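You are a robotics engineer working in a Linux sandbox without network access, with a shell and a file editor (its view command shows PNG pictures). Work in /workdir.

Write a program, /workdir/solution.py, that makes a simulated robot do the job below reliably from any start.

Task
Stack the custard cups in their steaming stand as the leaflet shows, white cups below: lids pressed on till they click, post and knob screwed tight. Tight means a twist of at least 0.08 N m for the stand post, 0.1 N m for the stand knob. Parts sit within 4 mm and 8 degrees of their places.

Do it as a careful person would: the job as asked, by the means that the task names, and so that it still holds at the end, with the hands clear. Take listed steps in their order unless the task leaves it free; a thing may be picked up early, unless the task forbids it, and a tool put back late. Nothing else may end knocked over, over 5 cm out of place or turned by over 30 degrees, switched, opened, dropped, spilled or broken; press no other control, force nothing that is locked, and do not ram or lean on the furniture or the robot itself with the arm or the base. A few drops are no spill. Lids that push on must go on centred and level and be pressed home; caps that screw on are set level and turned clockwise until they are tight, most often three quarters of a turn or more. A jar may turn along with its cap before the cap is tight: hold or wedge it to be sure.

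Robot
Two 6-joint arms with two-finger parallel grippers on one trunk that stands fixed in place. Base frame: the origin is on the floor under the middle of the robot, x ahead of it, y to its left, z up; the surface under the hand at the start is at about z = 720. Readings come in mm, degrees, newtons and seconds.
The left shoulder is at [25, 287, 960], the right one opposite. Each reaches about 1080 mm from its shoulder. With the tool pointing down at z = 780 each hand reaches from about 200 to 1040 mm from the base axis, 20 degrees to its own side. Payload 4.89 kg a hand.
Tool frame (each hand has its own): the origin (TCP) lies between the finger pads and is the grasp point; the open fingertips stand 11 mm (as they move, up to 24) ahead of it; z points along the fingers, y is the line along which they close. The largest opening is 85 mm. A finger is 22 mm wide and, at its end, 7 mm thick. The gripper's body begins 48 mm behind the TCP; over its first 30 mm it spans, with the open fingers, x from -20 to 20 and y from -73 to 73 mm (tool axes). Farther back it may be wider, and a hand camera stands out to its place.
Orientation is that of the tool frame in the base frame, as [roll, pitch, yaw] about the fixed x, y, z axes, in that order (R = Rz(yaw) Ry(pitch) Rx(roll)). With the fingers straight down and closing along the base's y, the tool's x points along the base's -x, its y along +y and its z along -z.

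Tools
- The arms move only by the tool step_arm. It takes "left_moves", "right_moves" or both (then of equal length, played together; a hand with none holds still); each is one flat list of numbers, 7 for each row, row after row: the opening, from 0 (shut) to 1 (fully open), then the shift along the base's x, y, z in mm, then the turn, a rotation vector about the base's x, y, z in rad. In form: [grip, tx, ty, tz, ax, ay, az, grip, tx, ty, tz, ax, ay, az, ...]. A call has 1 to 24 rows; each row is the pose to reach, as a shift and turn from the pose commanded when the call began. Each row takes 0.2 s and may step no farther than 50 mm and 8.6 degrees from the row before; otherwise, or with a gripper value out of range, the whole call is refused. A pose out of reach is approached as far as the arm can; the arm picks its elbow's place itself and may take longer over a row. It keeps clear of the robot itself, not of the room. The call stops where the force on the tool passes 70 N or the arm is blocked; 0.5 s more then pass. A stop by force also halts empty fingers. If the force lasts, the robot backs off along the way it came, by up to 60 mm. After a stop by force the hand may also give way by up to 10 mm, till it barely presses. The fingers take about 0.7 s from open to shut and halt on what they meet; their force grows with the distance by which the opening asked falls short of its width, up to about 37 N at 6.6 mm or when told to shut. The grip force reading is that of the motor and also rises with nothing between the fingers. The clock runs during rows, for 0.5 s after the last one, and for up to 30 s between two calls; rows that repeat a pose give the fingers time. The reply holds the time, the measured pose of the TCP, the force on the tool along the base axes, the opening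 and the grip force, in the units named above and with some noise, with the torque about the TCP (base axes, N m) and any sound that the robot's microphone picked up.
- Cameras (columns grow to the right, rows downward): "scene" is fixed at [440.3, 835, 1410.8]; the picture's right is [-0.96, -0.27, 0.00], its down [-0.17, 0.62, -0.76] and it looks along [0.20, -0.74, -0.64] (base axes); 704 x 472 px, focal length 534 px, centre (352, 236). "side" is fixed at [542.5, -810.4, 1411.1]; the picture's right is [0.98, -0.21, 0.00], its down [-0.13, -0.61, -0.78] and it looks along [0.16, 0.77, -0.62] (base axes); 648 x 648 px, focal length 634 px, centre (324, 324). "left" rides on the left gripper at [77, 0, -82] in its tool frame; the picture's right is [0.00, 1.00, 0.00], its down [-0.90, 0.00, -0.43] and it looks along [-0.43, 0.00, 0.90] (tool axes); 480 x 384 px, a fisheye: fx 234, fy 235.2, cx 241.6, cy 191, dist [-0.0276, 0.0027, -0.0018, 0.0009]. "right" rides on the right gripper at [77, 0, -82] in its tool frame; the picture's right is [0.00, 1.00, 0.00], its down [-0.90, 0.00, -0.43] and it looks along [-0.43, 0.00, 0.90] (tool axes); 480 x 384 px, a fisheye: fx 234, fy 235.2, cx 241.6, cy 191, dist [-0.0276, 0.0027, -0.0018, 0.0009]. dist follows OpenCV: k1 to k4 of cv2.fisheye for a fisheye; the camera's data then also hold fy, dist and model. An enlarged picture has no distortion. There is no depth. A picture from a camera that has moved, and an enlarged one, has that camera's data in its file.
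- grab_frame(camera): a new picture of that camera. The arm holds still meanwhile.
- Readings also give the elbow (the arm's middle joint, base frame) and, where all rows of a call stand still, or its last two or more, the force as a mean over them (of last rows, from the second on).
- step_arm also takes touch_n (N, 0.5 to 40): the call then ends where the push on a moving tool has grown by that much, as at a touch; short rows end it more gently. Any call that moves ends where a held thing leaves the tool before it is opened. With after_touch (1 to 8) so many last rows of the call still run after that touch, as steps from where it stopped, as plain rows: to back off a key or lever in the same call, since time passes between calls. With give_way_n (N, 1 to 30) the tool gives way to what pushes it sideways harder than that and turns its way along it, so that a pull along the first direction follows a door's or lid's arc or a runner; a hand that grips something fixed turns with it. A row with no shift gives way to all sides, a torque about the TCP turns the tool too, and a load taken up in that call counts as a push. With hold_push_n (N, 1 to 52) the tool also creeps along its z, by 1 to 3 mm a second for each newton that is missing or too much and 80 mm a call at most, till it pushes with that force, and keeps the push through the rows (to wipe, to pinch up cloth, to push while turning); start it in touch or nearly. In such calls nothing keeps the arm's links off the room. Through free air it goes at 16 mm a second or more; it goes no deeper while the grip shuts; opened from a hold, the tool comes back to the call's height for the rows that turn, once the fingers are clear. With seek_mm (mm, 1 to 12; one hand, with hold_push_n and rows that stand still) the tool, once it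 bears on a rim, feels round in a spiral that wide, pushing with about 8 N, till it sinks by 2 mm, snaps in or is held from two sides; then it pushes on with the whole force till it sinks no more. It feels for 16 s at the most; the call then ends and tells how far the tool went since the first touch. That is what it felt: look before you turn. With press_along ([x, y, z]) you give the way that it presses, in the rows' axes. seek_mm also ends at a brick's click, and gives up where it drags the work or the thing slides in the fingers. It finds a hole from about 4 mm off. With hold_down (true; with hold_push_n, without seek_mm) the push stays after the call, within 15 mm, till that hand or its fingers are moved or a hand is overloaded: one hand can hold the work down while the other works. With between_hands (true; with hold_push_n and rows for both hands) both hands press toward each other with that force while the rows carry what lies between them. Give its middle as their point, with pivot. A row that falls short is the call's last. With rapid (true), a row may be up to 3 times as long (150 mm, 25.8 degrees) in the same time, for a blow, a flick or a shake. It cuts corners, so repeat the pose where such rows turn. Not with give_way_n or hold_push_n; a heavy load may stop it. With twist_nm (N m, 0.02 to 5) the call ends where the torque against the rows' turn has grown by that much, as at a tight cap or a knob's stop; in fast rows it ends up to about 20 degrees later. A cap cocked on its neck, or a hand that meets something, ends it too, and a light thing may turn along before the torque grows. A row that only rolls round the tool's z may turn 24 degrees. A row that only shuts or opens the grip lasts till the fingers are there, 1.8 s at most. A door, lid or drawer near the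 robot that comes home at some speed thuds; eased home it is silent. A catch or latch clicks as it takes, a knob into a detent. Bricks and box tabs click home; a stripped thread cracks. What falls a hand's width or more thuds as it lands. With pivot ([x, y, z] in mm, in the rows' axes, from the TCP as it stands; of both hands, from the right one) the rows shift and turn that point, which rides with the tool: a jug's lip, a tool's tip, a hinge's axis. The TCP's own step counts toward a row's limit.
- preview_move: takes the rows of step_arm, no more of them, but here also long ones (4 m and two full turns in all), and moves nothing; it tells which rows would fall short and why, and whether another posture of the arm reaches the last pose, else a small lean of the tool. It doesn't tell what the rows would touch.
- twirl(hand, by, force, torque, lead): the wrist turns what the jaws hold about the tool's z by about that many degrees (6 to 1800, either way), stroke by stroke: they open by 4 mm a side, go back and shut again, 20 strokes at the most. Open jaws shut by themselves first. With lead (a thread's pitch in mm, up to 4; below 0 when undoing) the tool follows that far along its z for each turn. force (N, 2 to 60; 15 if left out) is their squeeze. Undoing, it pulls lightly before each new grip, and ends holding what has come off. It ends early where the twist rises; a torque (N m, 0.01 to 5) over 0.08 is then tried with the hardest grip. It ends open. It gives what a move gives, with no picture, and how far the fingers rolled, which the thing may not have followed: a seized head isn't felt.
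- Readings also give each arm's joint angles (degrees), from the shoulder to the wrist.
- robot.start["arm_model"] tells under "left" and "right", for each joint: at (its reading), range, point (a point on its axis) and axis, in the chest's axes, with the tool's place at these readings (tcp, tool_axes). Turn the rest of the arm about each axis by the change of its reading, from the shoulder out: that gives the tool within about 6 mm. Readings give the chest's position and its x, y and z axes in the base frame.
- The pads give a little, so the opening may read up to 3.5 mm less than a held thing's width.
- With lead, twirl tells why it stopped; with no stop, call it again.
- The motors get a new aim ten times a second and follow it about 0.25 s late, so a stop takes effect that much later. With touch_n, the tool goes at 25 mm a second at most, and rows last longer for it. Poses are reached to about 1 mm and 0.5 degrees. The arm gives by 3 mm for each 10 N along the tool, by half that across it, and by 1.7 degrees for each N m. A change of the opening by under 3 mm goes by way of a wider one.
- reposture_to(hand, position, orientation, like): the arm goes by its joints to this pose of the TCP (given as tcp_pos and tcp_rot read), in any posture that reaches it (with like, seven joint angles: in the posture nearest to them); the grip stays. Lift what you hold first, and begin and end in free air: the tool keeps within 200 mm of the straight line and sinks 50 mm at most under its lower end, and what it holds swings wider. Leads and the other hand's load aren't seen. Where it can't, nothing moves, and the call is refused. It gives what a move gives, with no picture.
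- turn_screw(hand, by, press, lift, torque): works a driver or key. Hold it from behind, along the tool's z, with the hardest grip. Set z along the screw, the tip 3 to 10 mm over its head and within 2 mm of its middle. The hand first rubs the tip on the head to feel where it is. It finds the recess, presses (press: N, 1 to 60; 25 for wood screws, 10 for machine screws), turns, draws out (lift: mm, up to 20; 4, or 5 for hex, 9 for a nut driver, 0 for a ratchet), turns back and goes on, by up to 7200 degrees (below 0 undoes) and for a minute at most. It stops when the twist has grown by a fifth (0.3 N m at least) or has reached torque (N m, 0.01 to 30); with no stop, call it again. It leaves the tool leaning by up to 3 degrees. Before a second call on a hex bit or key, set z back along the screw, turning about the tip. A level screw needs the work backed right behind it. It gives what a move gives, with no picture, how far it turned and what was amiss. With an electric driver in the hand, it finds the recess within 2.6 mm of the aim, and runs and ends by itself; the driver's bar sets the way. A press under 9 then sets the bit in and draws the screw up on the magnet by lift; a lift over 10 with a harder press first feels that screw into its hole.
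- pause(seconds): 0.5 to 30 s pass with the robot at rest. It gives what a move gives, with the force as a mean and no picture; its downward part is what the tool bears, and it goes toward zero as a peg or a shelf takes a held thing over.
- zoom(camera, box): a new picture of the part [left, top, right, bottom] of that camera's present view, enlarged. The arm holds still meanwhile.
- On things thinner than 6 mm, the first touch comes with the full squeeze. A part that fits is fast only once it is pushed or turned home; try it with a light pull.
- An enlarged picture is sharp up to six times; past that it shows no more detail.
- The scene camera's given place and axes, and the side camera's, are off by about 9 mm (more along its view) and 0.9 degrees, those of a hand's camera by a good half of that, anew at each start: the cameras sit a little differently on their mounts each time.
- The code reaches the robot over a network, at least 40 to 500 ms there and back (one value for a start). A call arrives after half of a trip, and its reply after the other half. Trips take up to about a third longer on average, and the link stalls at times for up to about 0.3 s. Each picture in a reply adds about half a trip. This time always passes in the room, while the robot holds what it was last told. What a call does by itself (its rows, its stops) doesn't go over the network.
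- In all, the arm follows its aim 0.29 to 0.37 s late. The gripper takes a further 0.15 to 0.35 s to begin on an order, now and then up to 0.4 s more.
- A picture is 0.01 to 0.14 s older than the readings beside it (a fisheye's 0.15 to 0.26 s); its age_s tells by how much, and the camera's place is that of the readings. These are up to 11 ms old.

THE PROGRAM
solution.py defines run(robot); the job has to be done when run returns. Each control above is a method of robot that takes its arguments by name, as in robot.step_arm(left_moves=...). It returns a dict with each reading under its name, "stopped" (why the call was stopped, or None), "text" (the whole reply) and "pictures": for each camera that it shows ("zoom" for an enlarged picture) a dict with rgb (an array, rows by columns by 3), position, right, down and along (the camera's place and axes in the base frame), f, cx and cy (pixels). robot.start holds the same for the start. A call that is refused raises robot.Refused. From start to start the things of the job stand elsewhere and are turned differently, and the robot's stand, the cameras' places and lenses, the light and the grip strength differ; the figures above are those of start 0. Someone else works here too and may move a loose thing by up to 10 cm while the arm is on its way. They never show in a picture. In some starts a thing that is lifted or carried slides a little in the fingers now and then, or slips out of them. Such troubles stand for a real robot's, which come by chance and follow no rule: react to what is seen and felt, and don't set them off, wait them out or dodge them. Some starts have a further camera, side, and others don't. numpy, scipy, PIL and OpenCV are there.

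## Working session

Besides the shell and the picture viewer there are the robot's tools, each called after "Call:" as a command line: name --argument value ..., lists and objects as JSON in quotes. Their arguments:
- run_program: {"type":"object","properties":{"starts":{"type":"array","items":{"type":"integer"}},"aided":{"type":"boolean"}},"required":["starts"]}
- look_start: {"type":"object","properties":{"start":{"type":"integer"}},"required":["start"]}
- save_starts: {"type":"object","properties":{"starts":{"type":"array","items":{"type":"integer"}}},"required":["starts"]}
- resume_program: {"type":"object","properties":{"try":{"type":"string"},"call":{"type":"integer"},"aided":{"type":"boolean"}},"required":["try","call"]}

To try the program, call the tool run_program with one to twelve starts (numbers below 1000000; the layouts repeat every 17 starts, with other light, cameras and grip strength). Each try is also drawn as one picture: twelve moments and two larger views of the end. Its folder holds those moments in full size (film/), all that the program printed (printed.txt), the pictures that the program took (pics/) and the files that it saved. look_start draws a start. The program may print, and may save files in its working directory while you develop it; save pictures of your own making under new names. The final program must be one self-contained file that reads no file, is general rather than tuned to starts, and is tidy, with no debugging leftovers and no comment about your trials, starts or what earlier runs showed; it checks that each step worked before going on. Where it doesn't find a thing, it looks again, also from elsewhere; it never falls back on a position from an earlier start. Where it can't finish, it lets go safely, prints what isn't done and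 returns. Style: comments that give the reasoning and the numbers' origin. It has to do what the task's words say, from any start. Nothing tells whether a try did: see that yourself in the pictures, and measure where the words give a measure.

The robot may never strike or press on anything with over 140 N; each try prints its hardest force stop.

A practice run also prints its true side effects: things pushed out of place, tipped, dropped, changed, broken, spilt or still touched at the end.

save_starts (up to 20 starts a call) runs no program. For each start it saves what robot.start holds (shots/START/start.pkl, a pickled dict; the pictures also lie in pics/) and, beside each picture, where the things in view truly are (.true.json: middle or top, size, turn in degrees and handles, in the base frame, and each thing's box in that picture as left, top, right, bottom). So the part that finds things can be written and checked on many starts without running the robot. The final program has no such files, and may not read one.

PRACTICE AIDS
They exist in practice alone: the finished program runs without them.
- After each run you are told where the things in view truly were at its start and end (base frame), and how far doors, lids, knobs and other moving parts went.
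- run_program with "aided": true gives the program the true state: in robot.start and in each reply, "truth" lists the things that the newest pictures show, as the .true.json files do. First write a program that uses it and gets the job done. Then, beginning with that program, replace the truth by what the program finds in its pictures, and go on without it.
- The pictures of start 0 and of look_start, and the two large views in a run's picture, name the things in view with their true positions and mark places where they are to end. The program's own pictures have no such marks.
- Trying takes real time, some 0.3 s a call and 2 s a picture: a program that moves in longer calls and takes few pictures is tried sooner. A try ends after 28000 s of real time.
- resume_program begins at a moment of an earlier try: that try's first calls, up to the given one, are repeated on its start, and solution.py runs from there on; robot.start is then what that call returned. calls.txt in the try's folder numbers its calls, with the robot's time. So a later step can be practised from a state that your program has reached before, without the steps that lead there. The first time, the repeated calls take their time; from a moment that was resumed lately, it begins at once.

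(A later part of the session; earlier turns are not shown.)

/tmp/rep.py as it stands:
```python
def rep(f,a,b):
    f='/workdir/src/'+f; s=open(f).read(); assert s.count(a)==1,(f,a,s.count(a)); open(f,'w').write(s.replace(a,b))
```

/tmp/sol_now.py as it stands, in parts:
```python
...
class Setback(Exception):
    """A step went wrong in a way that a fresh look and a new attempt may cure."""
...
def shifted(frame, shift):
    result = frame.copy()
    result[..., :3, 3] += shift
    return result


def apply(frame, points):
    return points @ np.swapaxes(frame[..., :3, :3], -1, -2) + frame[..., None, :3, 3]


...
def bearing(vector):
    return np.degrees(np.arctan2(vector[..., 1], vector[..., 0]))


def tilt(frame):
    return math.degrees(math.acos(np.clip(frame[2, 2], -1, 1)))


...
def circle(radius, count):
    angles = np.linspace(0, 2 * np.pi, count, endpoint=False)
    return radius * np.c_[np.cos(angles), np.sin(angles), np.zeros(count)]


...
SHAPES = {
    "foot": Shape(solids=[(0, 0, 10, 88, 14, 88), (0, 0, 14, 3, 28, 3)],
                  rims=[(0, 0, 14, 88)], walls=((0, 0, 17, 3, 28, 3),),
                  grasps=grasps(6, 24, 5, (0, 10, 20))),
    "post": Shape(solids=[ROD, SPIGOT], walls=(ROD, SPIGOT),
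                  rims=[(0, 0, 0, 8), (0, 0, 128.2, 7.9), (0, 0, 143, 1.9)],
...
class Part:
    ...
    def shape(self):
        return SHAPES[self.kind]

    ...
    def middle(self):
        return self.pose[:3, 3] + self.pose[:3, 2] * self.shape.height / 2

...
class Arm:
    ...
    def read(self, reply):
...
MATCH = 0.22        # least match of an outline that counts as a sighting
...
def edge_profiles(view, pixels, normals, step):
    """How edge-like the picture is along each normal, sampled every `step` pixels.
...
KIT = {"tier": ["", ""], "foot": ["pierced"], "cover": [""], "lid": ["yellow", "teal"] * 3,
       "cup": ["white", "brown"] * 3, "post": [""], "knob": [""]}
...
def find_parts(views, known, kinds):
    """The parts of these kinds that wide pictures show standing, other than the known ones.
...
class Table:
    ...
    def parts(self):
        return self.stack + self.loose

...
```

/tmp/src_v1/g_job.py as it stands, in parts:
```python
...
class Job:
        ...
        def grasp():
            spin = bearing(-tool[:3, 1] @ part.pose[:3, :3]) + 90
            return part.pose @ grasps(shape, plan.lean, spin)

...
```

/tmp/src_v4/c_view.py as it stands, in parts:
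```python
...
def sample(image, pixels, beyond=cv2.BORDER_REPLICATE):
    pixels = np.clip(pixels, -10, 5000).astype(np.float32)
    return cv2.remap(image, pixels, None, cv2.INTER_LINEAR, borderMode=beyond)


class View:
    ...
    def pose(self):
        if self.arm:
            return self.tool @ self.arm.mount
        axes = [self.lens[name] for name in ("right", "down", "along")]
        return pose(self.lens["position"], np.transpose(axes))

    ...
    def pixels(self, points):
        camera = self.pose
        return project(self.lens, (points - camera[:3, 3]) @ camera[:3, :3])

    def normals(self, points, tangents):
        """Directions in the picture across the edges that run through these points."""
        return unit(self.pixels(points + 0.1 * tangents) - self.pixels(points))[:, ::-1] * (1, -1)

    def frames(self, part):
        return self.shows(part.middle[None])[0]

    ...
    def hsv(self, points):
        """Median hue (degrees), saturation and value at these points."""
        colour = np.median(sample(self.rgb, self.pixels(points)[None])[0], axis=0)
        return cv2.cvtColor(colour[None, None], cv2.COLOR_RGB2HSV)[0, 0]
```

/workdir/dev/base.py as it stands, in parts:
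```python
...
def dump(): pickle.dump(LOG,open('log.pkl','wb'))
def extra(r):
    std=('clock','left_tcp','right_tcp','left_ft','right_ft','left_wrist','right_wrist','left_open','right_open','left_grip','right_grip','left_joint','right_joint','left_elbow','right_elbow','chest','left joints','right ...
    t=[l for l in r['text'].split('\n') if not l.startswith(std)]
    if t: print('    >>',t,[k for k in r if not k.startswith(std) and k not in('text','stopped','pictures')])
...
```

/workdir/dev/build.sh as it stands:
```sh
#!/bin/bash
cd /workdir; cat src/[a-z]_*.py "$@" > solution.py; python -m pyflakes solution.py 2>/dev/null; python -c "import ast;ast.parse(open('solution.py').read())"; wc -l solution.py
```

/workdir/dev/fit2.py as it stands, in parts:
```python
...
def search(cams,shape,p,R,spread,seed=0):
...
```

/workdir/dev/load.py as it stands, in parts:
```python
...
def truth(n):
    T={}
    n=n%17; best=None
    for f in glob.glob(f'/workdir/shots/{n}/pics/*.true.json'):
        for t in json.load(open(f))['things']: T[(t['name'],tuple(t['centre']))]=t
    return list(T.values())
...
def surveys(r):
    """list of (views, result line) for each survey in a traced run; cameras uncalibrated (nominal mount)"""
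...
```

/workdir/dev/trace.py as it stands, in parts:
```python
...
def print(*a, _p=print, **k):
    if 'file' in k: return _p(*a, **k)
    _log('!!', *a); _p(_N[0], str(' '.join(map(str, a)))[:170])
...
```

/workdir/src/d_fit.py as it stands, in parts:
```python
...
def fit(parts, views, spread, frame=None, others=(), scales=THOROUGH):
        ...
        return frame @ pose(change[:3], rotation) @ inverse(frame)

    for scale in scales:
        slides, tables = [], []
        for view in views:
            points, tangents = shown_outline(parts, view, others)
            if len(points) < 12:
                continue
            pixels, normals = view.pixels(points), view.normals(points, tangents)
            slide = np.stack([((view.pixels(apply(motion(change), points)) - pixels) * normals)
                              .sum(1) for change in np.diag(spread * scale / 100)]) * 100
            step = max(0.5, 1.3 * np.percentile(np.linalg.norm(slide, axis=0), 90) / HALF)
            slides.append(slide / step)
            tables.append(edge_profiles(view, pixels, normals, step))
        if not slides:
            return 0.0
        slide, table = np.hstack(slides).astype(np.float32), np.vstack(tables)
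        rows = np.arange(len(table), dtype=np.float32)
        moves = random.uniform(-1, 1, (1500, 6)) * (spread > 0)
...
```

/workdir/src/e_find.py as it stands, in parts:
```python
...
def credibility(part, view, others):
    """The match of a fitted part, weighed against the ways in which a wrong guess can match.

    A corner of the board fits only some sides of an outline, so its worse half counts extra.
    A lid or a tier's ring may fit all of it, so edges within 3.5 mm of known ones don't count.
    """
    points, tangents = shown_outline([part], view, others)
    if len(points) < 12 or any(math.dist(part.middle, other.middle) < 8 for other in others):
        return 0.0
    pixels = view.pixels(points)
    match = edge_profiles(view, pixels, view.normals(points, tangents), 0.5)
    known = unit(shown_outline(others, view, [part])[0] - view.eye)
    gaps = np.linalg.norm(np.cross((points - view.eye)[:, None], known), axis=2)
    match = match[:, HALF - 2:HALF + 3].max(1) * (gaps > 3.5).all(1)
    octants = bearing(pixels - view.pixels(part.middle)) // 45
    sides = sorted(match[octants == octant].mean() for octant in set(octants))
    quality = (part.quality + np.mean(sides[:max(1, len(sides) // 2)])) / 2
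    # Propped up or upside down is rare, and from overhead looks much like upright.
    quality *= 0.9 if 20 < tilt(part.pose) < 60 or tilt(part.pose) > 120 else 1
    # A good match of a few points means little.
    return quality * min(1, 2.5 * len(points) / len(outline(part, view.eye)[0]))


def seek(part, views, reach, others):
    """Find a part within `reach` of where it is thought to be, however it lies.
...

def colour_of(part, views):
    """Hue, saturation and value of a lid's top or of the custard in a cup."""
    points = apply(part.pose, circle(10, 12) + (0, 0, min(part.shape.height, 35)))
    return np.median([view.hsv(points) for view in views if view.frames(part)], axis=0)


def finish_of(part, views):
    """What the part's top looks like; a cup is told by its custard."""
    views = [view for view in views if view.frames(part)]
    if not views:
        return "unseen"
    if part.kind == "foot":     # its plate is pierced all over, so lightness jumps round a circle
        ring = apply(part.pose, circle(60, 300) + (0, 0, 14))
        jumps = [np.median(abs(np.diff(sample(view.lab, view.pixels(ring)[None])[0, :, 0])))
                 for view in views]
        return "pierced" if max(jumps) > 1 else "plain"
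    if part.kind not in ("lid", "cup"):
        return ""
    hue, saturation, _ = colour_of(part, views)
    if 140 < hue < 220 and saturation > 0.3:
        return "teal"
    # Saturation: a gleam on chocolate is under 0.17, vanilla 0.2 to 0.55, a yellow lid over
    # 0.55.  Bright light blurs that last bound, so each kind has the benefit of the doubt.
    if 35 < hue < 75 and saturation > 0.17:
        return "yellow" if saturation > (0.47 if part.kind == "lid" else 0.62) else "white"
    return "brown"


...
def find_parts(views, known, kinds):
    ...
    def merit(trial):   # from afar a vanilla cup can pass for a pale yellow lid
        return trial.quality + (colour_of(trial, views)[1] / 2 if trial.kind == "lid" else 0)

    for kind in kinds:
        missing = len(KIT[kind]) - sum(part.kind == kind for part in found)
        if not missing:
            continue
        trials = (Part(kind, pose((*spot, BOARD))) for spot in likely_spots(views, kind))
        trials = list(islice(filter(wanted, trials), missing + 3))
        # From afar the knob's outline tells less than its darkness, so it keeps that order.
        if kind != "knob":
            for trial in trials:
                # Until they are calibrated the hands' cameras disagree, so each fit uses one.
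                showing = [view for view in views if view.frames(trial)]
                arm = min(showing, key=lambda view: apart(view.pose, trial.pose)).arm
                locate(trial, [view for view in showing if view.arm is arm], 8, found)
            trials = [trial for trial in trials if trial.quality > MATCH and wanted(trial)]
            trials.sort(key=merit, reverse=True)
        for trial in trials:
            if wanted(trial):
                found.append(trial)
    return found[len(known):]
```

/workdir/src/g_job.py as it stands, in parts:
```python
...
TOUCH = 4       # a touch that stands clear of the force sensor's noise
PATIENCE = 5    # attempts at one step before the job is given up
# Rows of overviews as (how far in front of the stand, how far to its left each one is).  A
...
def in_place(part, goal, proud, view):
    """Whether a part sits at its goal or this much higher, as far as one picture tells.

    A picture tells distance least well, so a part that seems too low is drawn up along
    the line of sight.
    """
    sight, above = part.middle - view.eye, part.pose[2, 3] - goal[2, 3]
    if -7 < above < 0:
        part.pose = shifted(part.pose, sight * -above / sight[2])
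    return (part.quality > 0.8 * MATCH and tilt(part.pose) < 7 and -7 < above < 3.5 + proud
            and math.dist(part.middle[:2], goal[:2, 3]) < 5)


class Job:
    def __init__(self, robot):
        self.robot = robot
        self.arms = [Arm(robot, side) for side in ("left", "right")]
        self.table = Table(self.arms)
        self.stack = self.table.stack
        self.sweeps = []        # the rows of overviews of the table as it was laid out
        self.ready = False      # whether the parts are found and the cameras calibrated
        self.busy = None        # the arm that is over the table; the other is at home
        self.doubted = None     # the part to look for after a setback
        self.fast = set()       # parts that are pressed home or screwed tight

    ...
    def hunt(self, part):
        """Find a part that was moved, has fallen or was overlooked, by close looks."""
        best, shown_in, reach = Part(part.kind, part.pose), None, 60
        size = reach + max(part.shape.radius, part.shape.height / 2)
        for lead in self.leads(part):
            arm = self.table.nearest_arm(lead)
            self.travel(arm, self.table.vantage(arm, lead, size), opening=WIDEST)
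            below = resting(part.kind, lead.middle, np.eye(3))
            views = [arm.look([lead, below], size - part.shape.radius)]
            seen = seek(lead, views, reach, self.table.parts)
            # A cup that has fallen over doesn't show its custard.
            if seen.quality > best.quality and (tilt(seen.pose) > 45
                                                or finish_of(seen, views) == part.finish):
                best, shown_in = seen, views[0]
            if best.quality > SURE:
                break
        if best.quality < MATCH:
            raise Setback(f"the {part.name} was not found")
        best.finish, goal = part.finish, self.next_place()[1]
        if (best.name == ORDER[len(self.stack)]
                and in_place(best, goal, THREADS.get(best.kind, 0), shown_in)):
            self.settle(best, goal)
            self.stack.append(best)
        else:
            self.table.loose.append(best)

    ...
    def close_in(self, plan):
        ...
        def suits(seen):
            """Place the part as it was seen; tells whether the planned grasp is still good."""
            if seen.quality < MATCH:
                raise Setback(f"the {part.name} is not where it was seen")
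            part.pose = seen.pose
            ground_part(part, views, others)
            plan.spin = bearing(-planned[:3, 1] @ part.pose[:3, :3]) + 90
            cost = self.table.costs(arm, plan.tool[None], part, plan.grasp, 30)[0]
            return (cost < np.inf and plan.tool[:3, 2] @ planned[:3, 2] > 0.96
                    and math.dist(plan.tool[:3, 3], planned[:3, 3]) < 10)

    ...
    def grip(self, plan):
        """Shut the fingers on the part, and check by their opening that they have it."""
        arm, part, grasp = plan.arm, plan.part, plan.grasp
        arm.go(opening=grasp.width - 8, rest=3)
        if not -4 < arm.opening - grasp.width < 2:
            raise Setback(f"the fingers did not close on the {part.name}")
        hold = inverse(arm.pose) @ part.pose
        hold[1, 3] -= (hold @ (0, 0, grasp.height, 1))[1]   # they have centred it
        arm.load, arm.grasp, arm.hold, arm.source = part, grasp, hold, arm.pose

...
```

```bash
cd /workdir; cp -r src /tmp/src_v5; python - <<'E'
import sys; sys.path.insert(0,'/tmp')
from rep import rep
rep('c_view.py','''        """Median hue (degrees), saturation and value at these points."""
        colour = np.median(sample(self.rgb, self.pixels(points)[None])[0], axis=0)
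        return cv2.cvtColor(colour[None, None], cv2.COLOR_RGB2HSV)[0, 0]
''','''        """Hue (degrees), saturation and value at each of these points."""
        return cv2.cvtColor(sample(self.rgb, self.pixels(points)[None]), cv2.COLOR_RGB2HSV)[0]
''')
rep('e_find.py','''def colour_of(part, views):
    """Hue, saturation and value of a lid's top or of the custard in a cup."""
    points = apply(part.pose, circle(10, 12) + (0, 0, min(part.shape.height, 35)))
    return np.median([view.hsv(points) for view in views if view.frames(part)], axis=0)
''','''def colours(part, views, radius, height):
    """Hues and saturations round one of the part's circles, from all pictures that show it."""
    points = apply(part.pose, circle(radius, 24) + Z * height)
    return np.vstack([view.hsv(points) for view in views if view.frames(part)])[:, :2]


def filling(part, views):
    """The colours of a lid's top or of the custard in a cup."""
    return colours(part, views, 12, min(part.shape.height, 35))
''')
rep('e_find.py','''    """What the part's top looks like; a cup is told by its custard."""
''','''    """What the part's top looks like; a cup is told by its custard and its rim."""
''')
rep('e_find.py','''    hue, saturation, _ = colour_of(part, views)
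    if 140 < hue < 220 and saturation > 0.3:
        return "teal"
    # Saturation: a gleam on chocolate is under 0.17, vanilla 0.2 to 0.55, a yellow lid over
    # 0.55.  Bright light blurs that last bound, so each kind has the benefit of the doubt.
    if 35 < hue < 75 and saturation > 0.17:
        return "yellow" if saturation > (0.47 if part.kind == "lid" else 0.62) else "white"
    return "brown"
''','''    hue, saturation = np.median(filling(part, views), axis=0)
    if 140 < hue < 220 and saturation > 0.3:
        return "teal"
    # Vanilla's saturation is under 0.55 and a yellow lid's over that.  Bright light blurs
    # this bound, so each kind has the benefit of the doubt.
    if 35 < hue < 75 and saturation > (0.47 if part.kind == "lid" else 0.62):
        return "yellow"
    # A gleam or too much light turns either custard white, so only points with colour vote:
    # chocolate and its cup have hues round 20, vanilla round 47.
    points = np.vstack([filling(part, views), colours(part, views, 25, part.shape.height)])
    hues = points[points[:, 1] > 0.2, 0]
    return "brown" if (hues < 28).sum() > 0.5 * (abs(hues - 55) < 20).sum() else "white"
''')
rep('e_find.py','''        return trial.quality + (colour_of(trial, views)[1] / 2 if trial.kind == "lid" else 0)
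''','''        return trial.quality + (trial.kind == "lid") * np.median(filling(trial, views)[:, 1]) / 2
''')
rep('e_find.py','''        # From afar the knob's outline tells less than its darkness, so it keeps that order.
        if kind != "knob":
''','''        if kind != "knob":      # from afar its outline tells less than its darkness
''')
rep('e_find.py','''            trials.sort(key=merit, reverse=True)
''','''            if kind != "post":  # a table leg fits its outline too, but not from all sides
                trials.sort(key=merit, reverse=True)
''')
rep('e_find.py','''    A corner of the board fits only some sides of an outline, so its worse half counts extra.
''','''    A corner or edge of the board fits only some sides, so the worse half of them counts extra.
''')
rep('e_find.py','''    pixels = view.pixels(points)
    match = edge_profiles(view, pixels, view.normals(points, tangents), 0.5)
''','''    pixels, normals = view.pixels(points), view.normals(points, tangents)
    match = edge_profiles(view, pixels, normals, 0.5)
''')
rep('e_find.py','''    octants = bearing(pixels - view.pixels(part.middle)) // 45
''','''    outward = np.sign((normals * (pixels - view.pixels(part.middle))).sum(1, keepdims=True))
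    octants = bearing(normals * outward) // 45
''')
rep('g_job.py','''    sight, above = part.middle - view.eye, part.pose[2, 3] - goal[2, 3]
    if -7 < above < 0:
        part.pose = shifted(part.pose, sight * -above / sight[2])
''','''    sight, above = part.middle - view.eye, part.pose[2, 3] - goal[2, 3]
    if -7 < above < 0:
        part.pose = shifted(part.pose, sight * -above / sight[2])
    play = 8 if part.kind in ("tier", "cover") else 5   # on the post it may nudge the stand along
''')
rep('g_job.py','''goal[:2, 3]) < 5)''','''goal[:2, 3]) < play)''')
rep('g_job.py','''PATIENCE = 5 ''','''PATIENCE = 7 ''')
rep('g_job.py','''        self.fast = set() ''','''        self.misses = []        # parts as they were thought to lie, but were not found there
        self.fast = set() ''')
rep('g_job.py','''        size = reach + max(part.shape.radius, part.shape.height / 2)
''','''        half = max(part.shape.radius, part.shape.height / 2)
        size = reach + half
''')
rep('g_job.py','''            seen = seek(lead, views, reach, self.table.parts)
''','''            seen = seek(lead, views, reach, self.table.parts)
            # Where it was missed more than once, something else must look like it.
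            missed = sum(miss.kind == seen.kind and math.dist(miss.middle, seen.middle) < half
                         for miss in self.misses)
            seen.quality *= 0.7 ** max(0, missed - 1)
''')
rep('g_job.py','''            if seen.quality < MATCH:
                raise Setback(f"the {part.name} is not where it was seen")
''','''            if seen.quality < MATCH:
                self.misses.append(Part(part.kind, part.pose))
                raise Setback(f"the {part.name} is not where it was seen")
''')
rep('g_job.py','''        if not -4 < arm.opening - grasp.width < 2:
''','''        if not -4 < arm.opening - grasp.width < 2:
            self.misses.append(Part(part.kind, part.pose))
''')
E
cat > dev/t_even4.py <<'E'
exec(open('/workdir/dev/load.py').read())
from multiprocessing import Pool
import re,functools
rv=functools.cache(runviews)
def job(a):
    r,n,kind,reach,q,t=a; v=rv(r)[n]; s=seek(v.parts[0],[v],reach,list(v.others))
    return (*a,s.quality,tilt(s.pose))
A=[]
for r in [os.path.basename(x) for x in sorted(glob.glob('runs/01[5689]*'))]:
    for l in open(f'runs/{r}/trace.txt'):
        m=re.search(r'seek 1 (\d+) (\w+)@.*\]t([\d.]+)y.*q([\d.]+)',l)
        if m:
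            n=int(l.split()[0]); k=m[2]; reach=int(m[1])
            if r=='019_start121' and n>260: continue
            if (reach==60 and (k=='post' or n%2 or float(m[4])>.2)) or k=='post' or (k=='knob' and n%2) or n%11==0: A.append((r,n,k,reach,float(m[4]),float(m[3])))
print(len(A),flush=True)
R=Pool(2).map(job,A,4); pickle.dump(R,open('/tmp/even.pkl','wb'))
for k in SHAPES:
  for reach in (20,60):
    for lo,hi in ((0,.22),(.22,.3),(.3,1)):
        x=np.array([(a[4],a[6]) for a in R if a[2]==k and a[3]==reach and lo<=a[4]<hi])
        if len(x): print(k,reach,lo,len(x),'old',np.percentile(x[:,0],[0,50,100]),'new',np.percentile(x[:,1],[0,50,100]))
print([(a[0],a[1],a[4],round(a[6],2)) for a in R if a[2]=='post' and a[5]>45 and a[4]>.22])
E
timeout 575 python dev/t_even4.py
```

```text
253
foot 20 0.3 1 old [0.45 0.45 0.45] new [0.45 0.45 0.45]
post 20 0 4 old [0.14 0.15 0.16] new [0.13 0.14 0.15]
post 20 0.3 36 old [0.31 0.38 0.46] new [0.29 0.36 0.41]
post 60 0 4 old [0.18 0.2  0.2 ] new [0.11 0.13 0.22]
post 60 0.22 4 old [0.23 0.24 0.25] new [0.14 0.19 0.24]
post 60 0.3 14 old [0.31 0.33 0.36] new [0.2  0.31 0.32]
tier 20 0 1 old [0.19 0.19 0.19] new [0.2 0.2 0.2]
tier 20 0.3 3 old [0.36 0.37 0.38] new [0.36 0.38 0.38]
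tier 60 0 22 old [0.05 0.14 0.21] new [0.05 0.14 0.24]
tier 60 0.22 5 old [0.25 0.27 0.29] new [0.26 0.3  0.33]
tier 60 0.3 5 old [0.3  0.31 0.33] new [0.33 0.34 0.35]
cup 20 0.22 2 old [0.22 0.25 0.28] new [0.12 0.14 0.16]
cup 20 0.3 24 old [0.32 0.37 0.41] new [0.32 0.37 0.42]
cup 60 0 17 old [0.06 0.16 0.21] new [0.06 0.14 0.2 ]
cup 60 0.22 16 old [0.23 0.25 0.29] new [0.13 0.23 0.31]
cup 60 0.3 20 old [0.3  0.34 0.42] new [0.22 0.35 0.42]
lid 20 0.3 17 old [0.33 0.4  0.44] new [0.33 0.39 0.42]
lid 60 0 2 old [0.08 0.1  0.12] new [0.08 0.08 0.08]
lid 60 0.22 6 old [0.24 0.27 0.29] new [0.12 0.12 0.15]
lid 60 0.3 10 old [0.42 0.44 0.45] new [0.28 0.43 0.44]
cover 20 0.3 2 old [0.39 0.4  0.4 ] new [0.39 0.39 0.4 ]
knob 20 0 1 old [0.14 0.14 0.14] new [0.15 0.15 0.15]
knob 20 0.3 32 old [0.32 0.39 0.46] new [0.31 0.39 0.45]
knob 60 0.3 5 old [0.4  0.44 0.45] new [0.38 0.44 0.45]
[('016_start1', 76, 0.31, np.float32(0.3)), ('016_start1', 78, 0.24, np.float32(0.23)), ('016_start1', 84, 0.25, np.float32(0.14)), ('016_start1', 95, 0.33, np.float32(0.31)), ('016_start1', 99, 0.33, np.float32(0.32)), ('016_start1', 103, 0.33, np.float32(0.32)), ('016_start5', 73, 0.36, np.float32(0.3)), ('016_start5', 79, 0.32, np.float32(0.32)), ('016_start5', 92, 0.34, np.float32(0.32)), ('016_start5', 96, 0.33, np.float32(0.31)), ('016_start5', 100, 0.32, np.float32(0.31)), ('019_start129', 106, 0.34, np.float32(0.24)), ('019_start129', 113, 0.34, np.float32(0.21)), ('019_start129', 119, 0.33, np.float32(0.2))]
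```

```bash
cd /workdir; python - <<'E'
import pickle
R=pickle.load(open('/tmp/even.pkl','rb'))
for a in R:
    if a[2] in('cup','lid') and ((a[4]>=.3 and a[6]<.3) or (a[3]==20 and a[4]<.3) or (a[4]<.3 and a[6]>.24)): print(a[:6],round(float(a[6]),2),round(a[7]))
E
```

```text
('015_start48', 161, 'lid', 60, 0.43, 6.3) 0.28 7
('016_start12', 395, 'cup', 60, 0.25, 9.7) 0.25 5
('016_start17', 382, 'cup', 60, 0.26, 177.8) 0.29 178
('016_start17', 399, 'cup', 60, 0.25, 169.0) 0.24 2
('016_start17', 405, 'cup', 60, 0.26, 178.4) 0.31 178
('016_start17', 410, 'cup', 60, 0.32, 84.8) 0.24 8
('016_start17', 451, 'cup', 20, 0.22, 93.9) 0.12 86
('016_start17', 455, 'cup', 60, 0.33, 86.4) 0.25 2
('016_start17', 467, 'cup', 60, 0.33, 86.2) 0.25 3
('016_start17', 473, 'cup', 60, 0.33, 86.7) 0.22 4
('016_start17', 495, 'cup', 20, 0.28, 84.8) 0.16 85
('016_start17', 499, 'cup', 60, 0.33, 86.5) 0.25 3
('019_start121', 180, 'cup', 60, 0.25, 85.1) 0.25 4
('019_start121', 229, 'cup', 60, 0.24, 7.6) 0.24 8
('019_start121', 244, 'cup', 60, 0.25, 85.7) 0.25 16
```

```bash
cd /workdir; cat > dev/t_survey.py <<'E'
exec(open('/workdir/dev/load.py').read())
from multiprocessing import Pool
NAME={'stand foot':'pierced foot','cup tier':'tier','vanilla custard cup':'white cup','chocolate custard cup':'brown cup','drip cover':'cover','stand post':'post','cup lid':'lid'}
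def job(r):
    n=int(r.split('start')[1]); vs=surveys(r)[0][0]; F=find_parts(vs,[],KIT)
    bad=[(t['name'],t['centre'][:2]) for t in truth(n) if t['name'] in NAME and not any(NAME[t['name']] in p.name and math.dist(p.middle[:2],t['centre'][:2])<16 for p in F)]
    return r[4:],len(vs),len(F),bad
R=Pool(2).map(job,[os.path.basename(x) for p in sys.argv[1:] for x in sorted(glob.glob('runs/'+p))],1)
print(len(R),[r for r in R if r[2]!=18 or r[3]])
E
timeout 575 python dev/t_survey.py '01[89]*'
```

```text
24 []
```

```bash
cd /workdir; awk 'length>100' src/*.py; dev/build.sh dev/trace.py; rm -rf /tmp/src_v6; cp -r src /tmp/src_v6; ls runs | tail -2
```

```text
1890 solution.py
019_start130
019_start134
```

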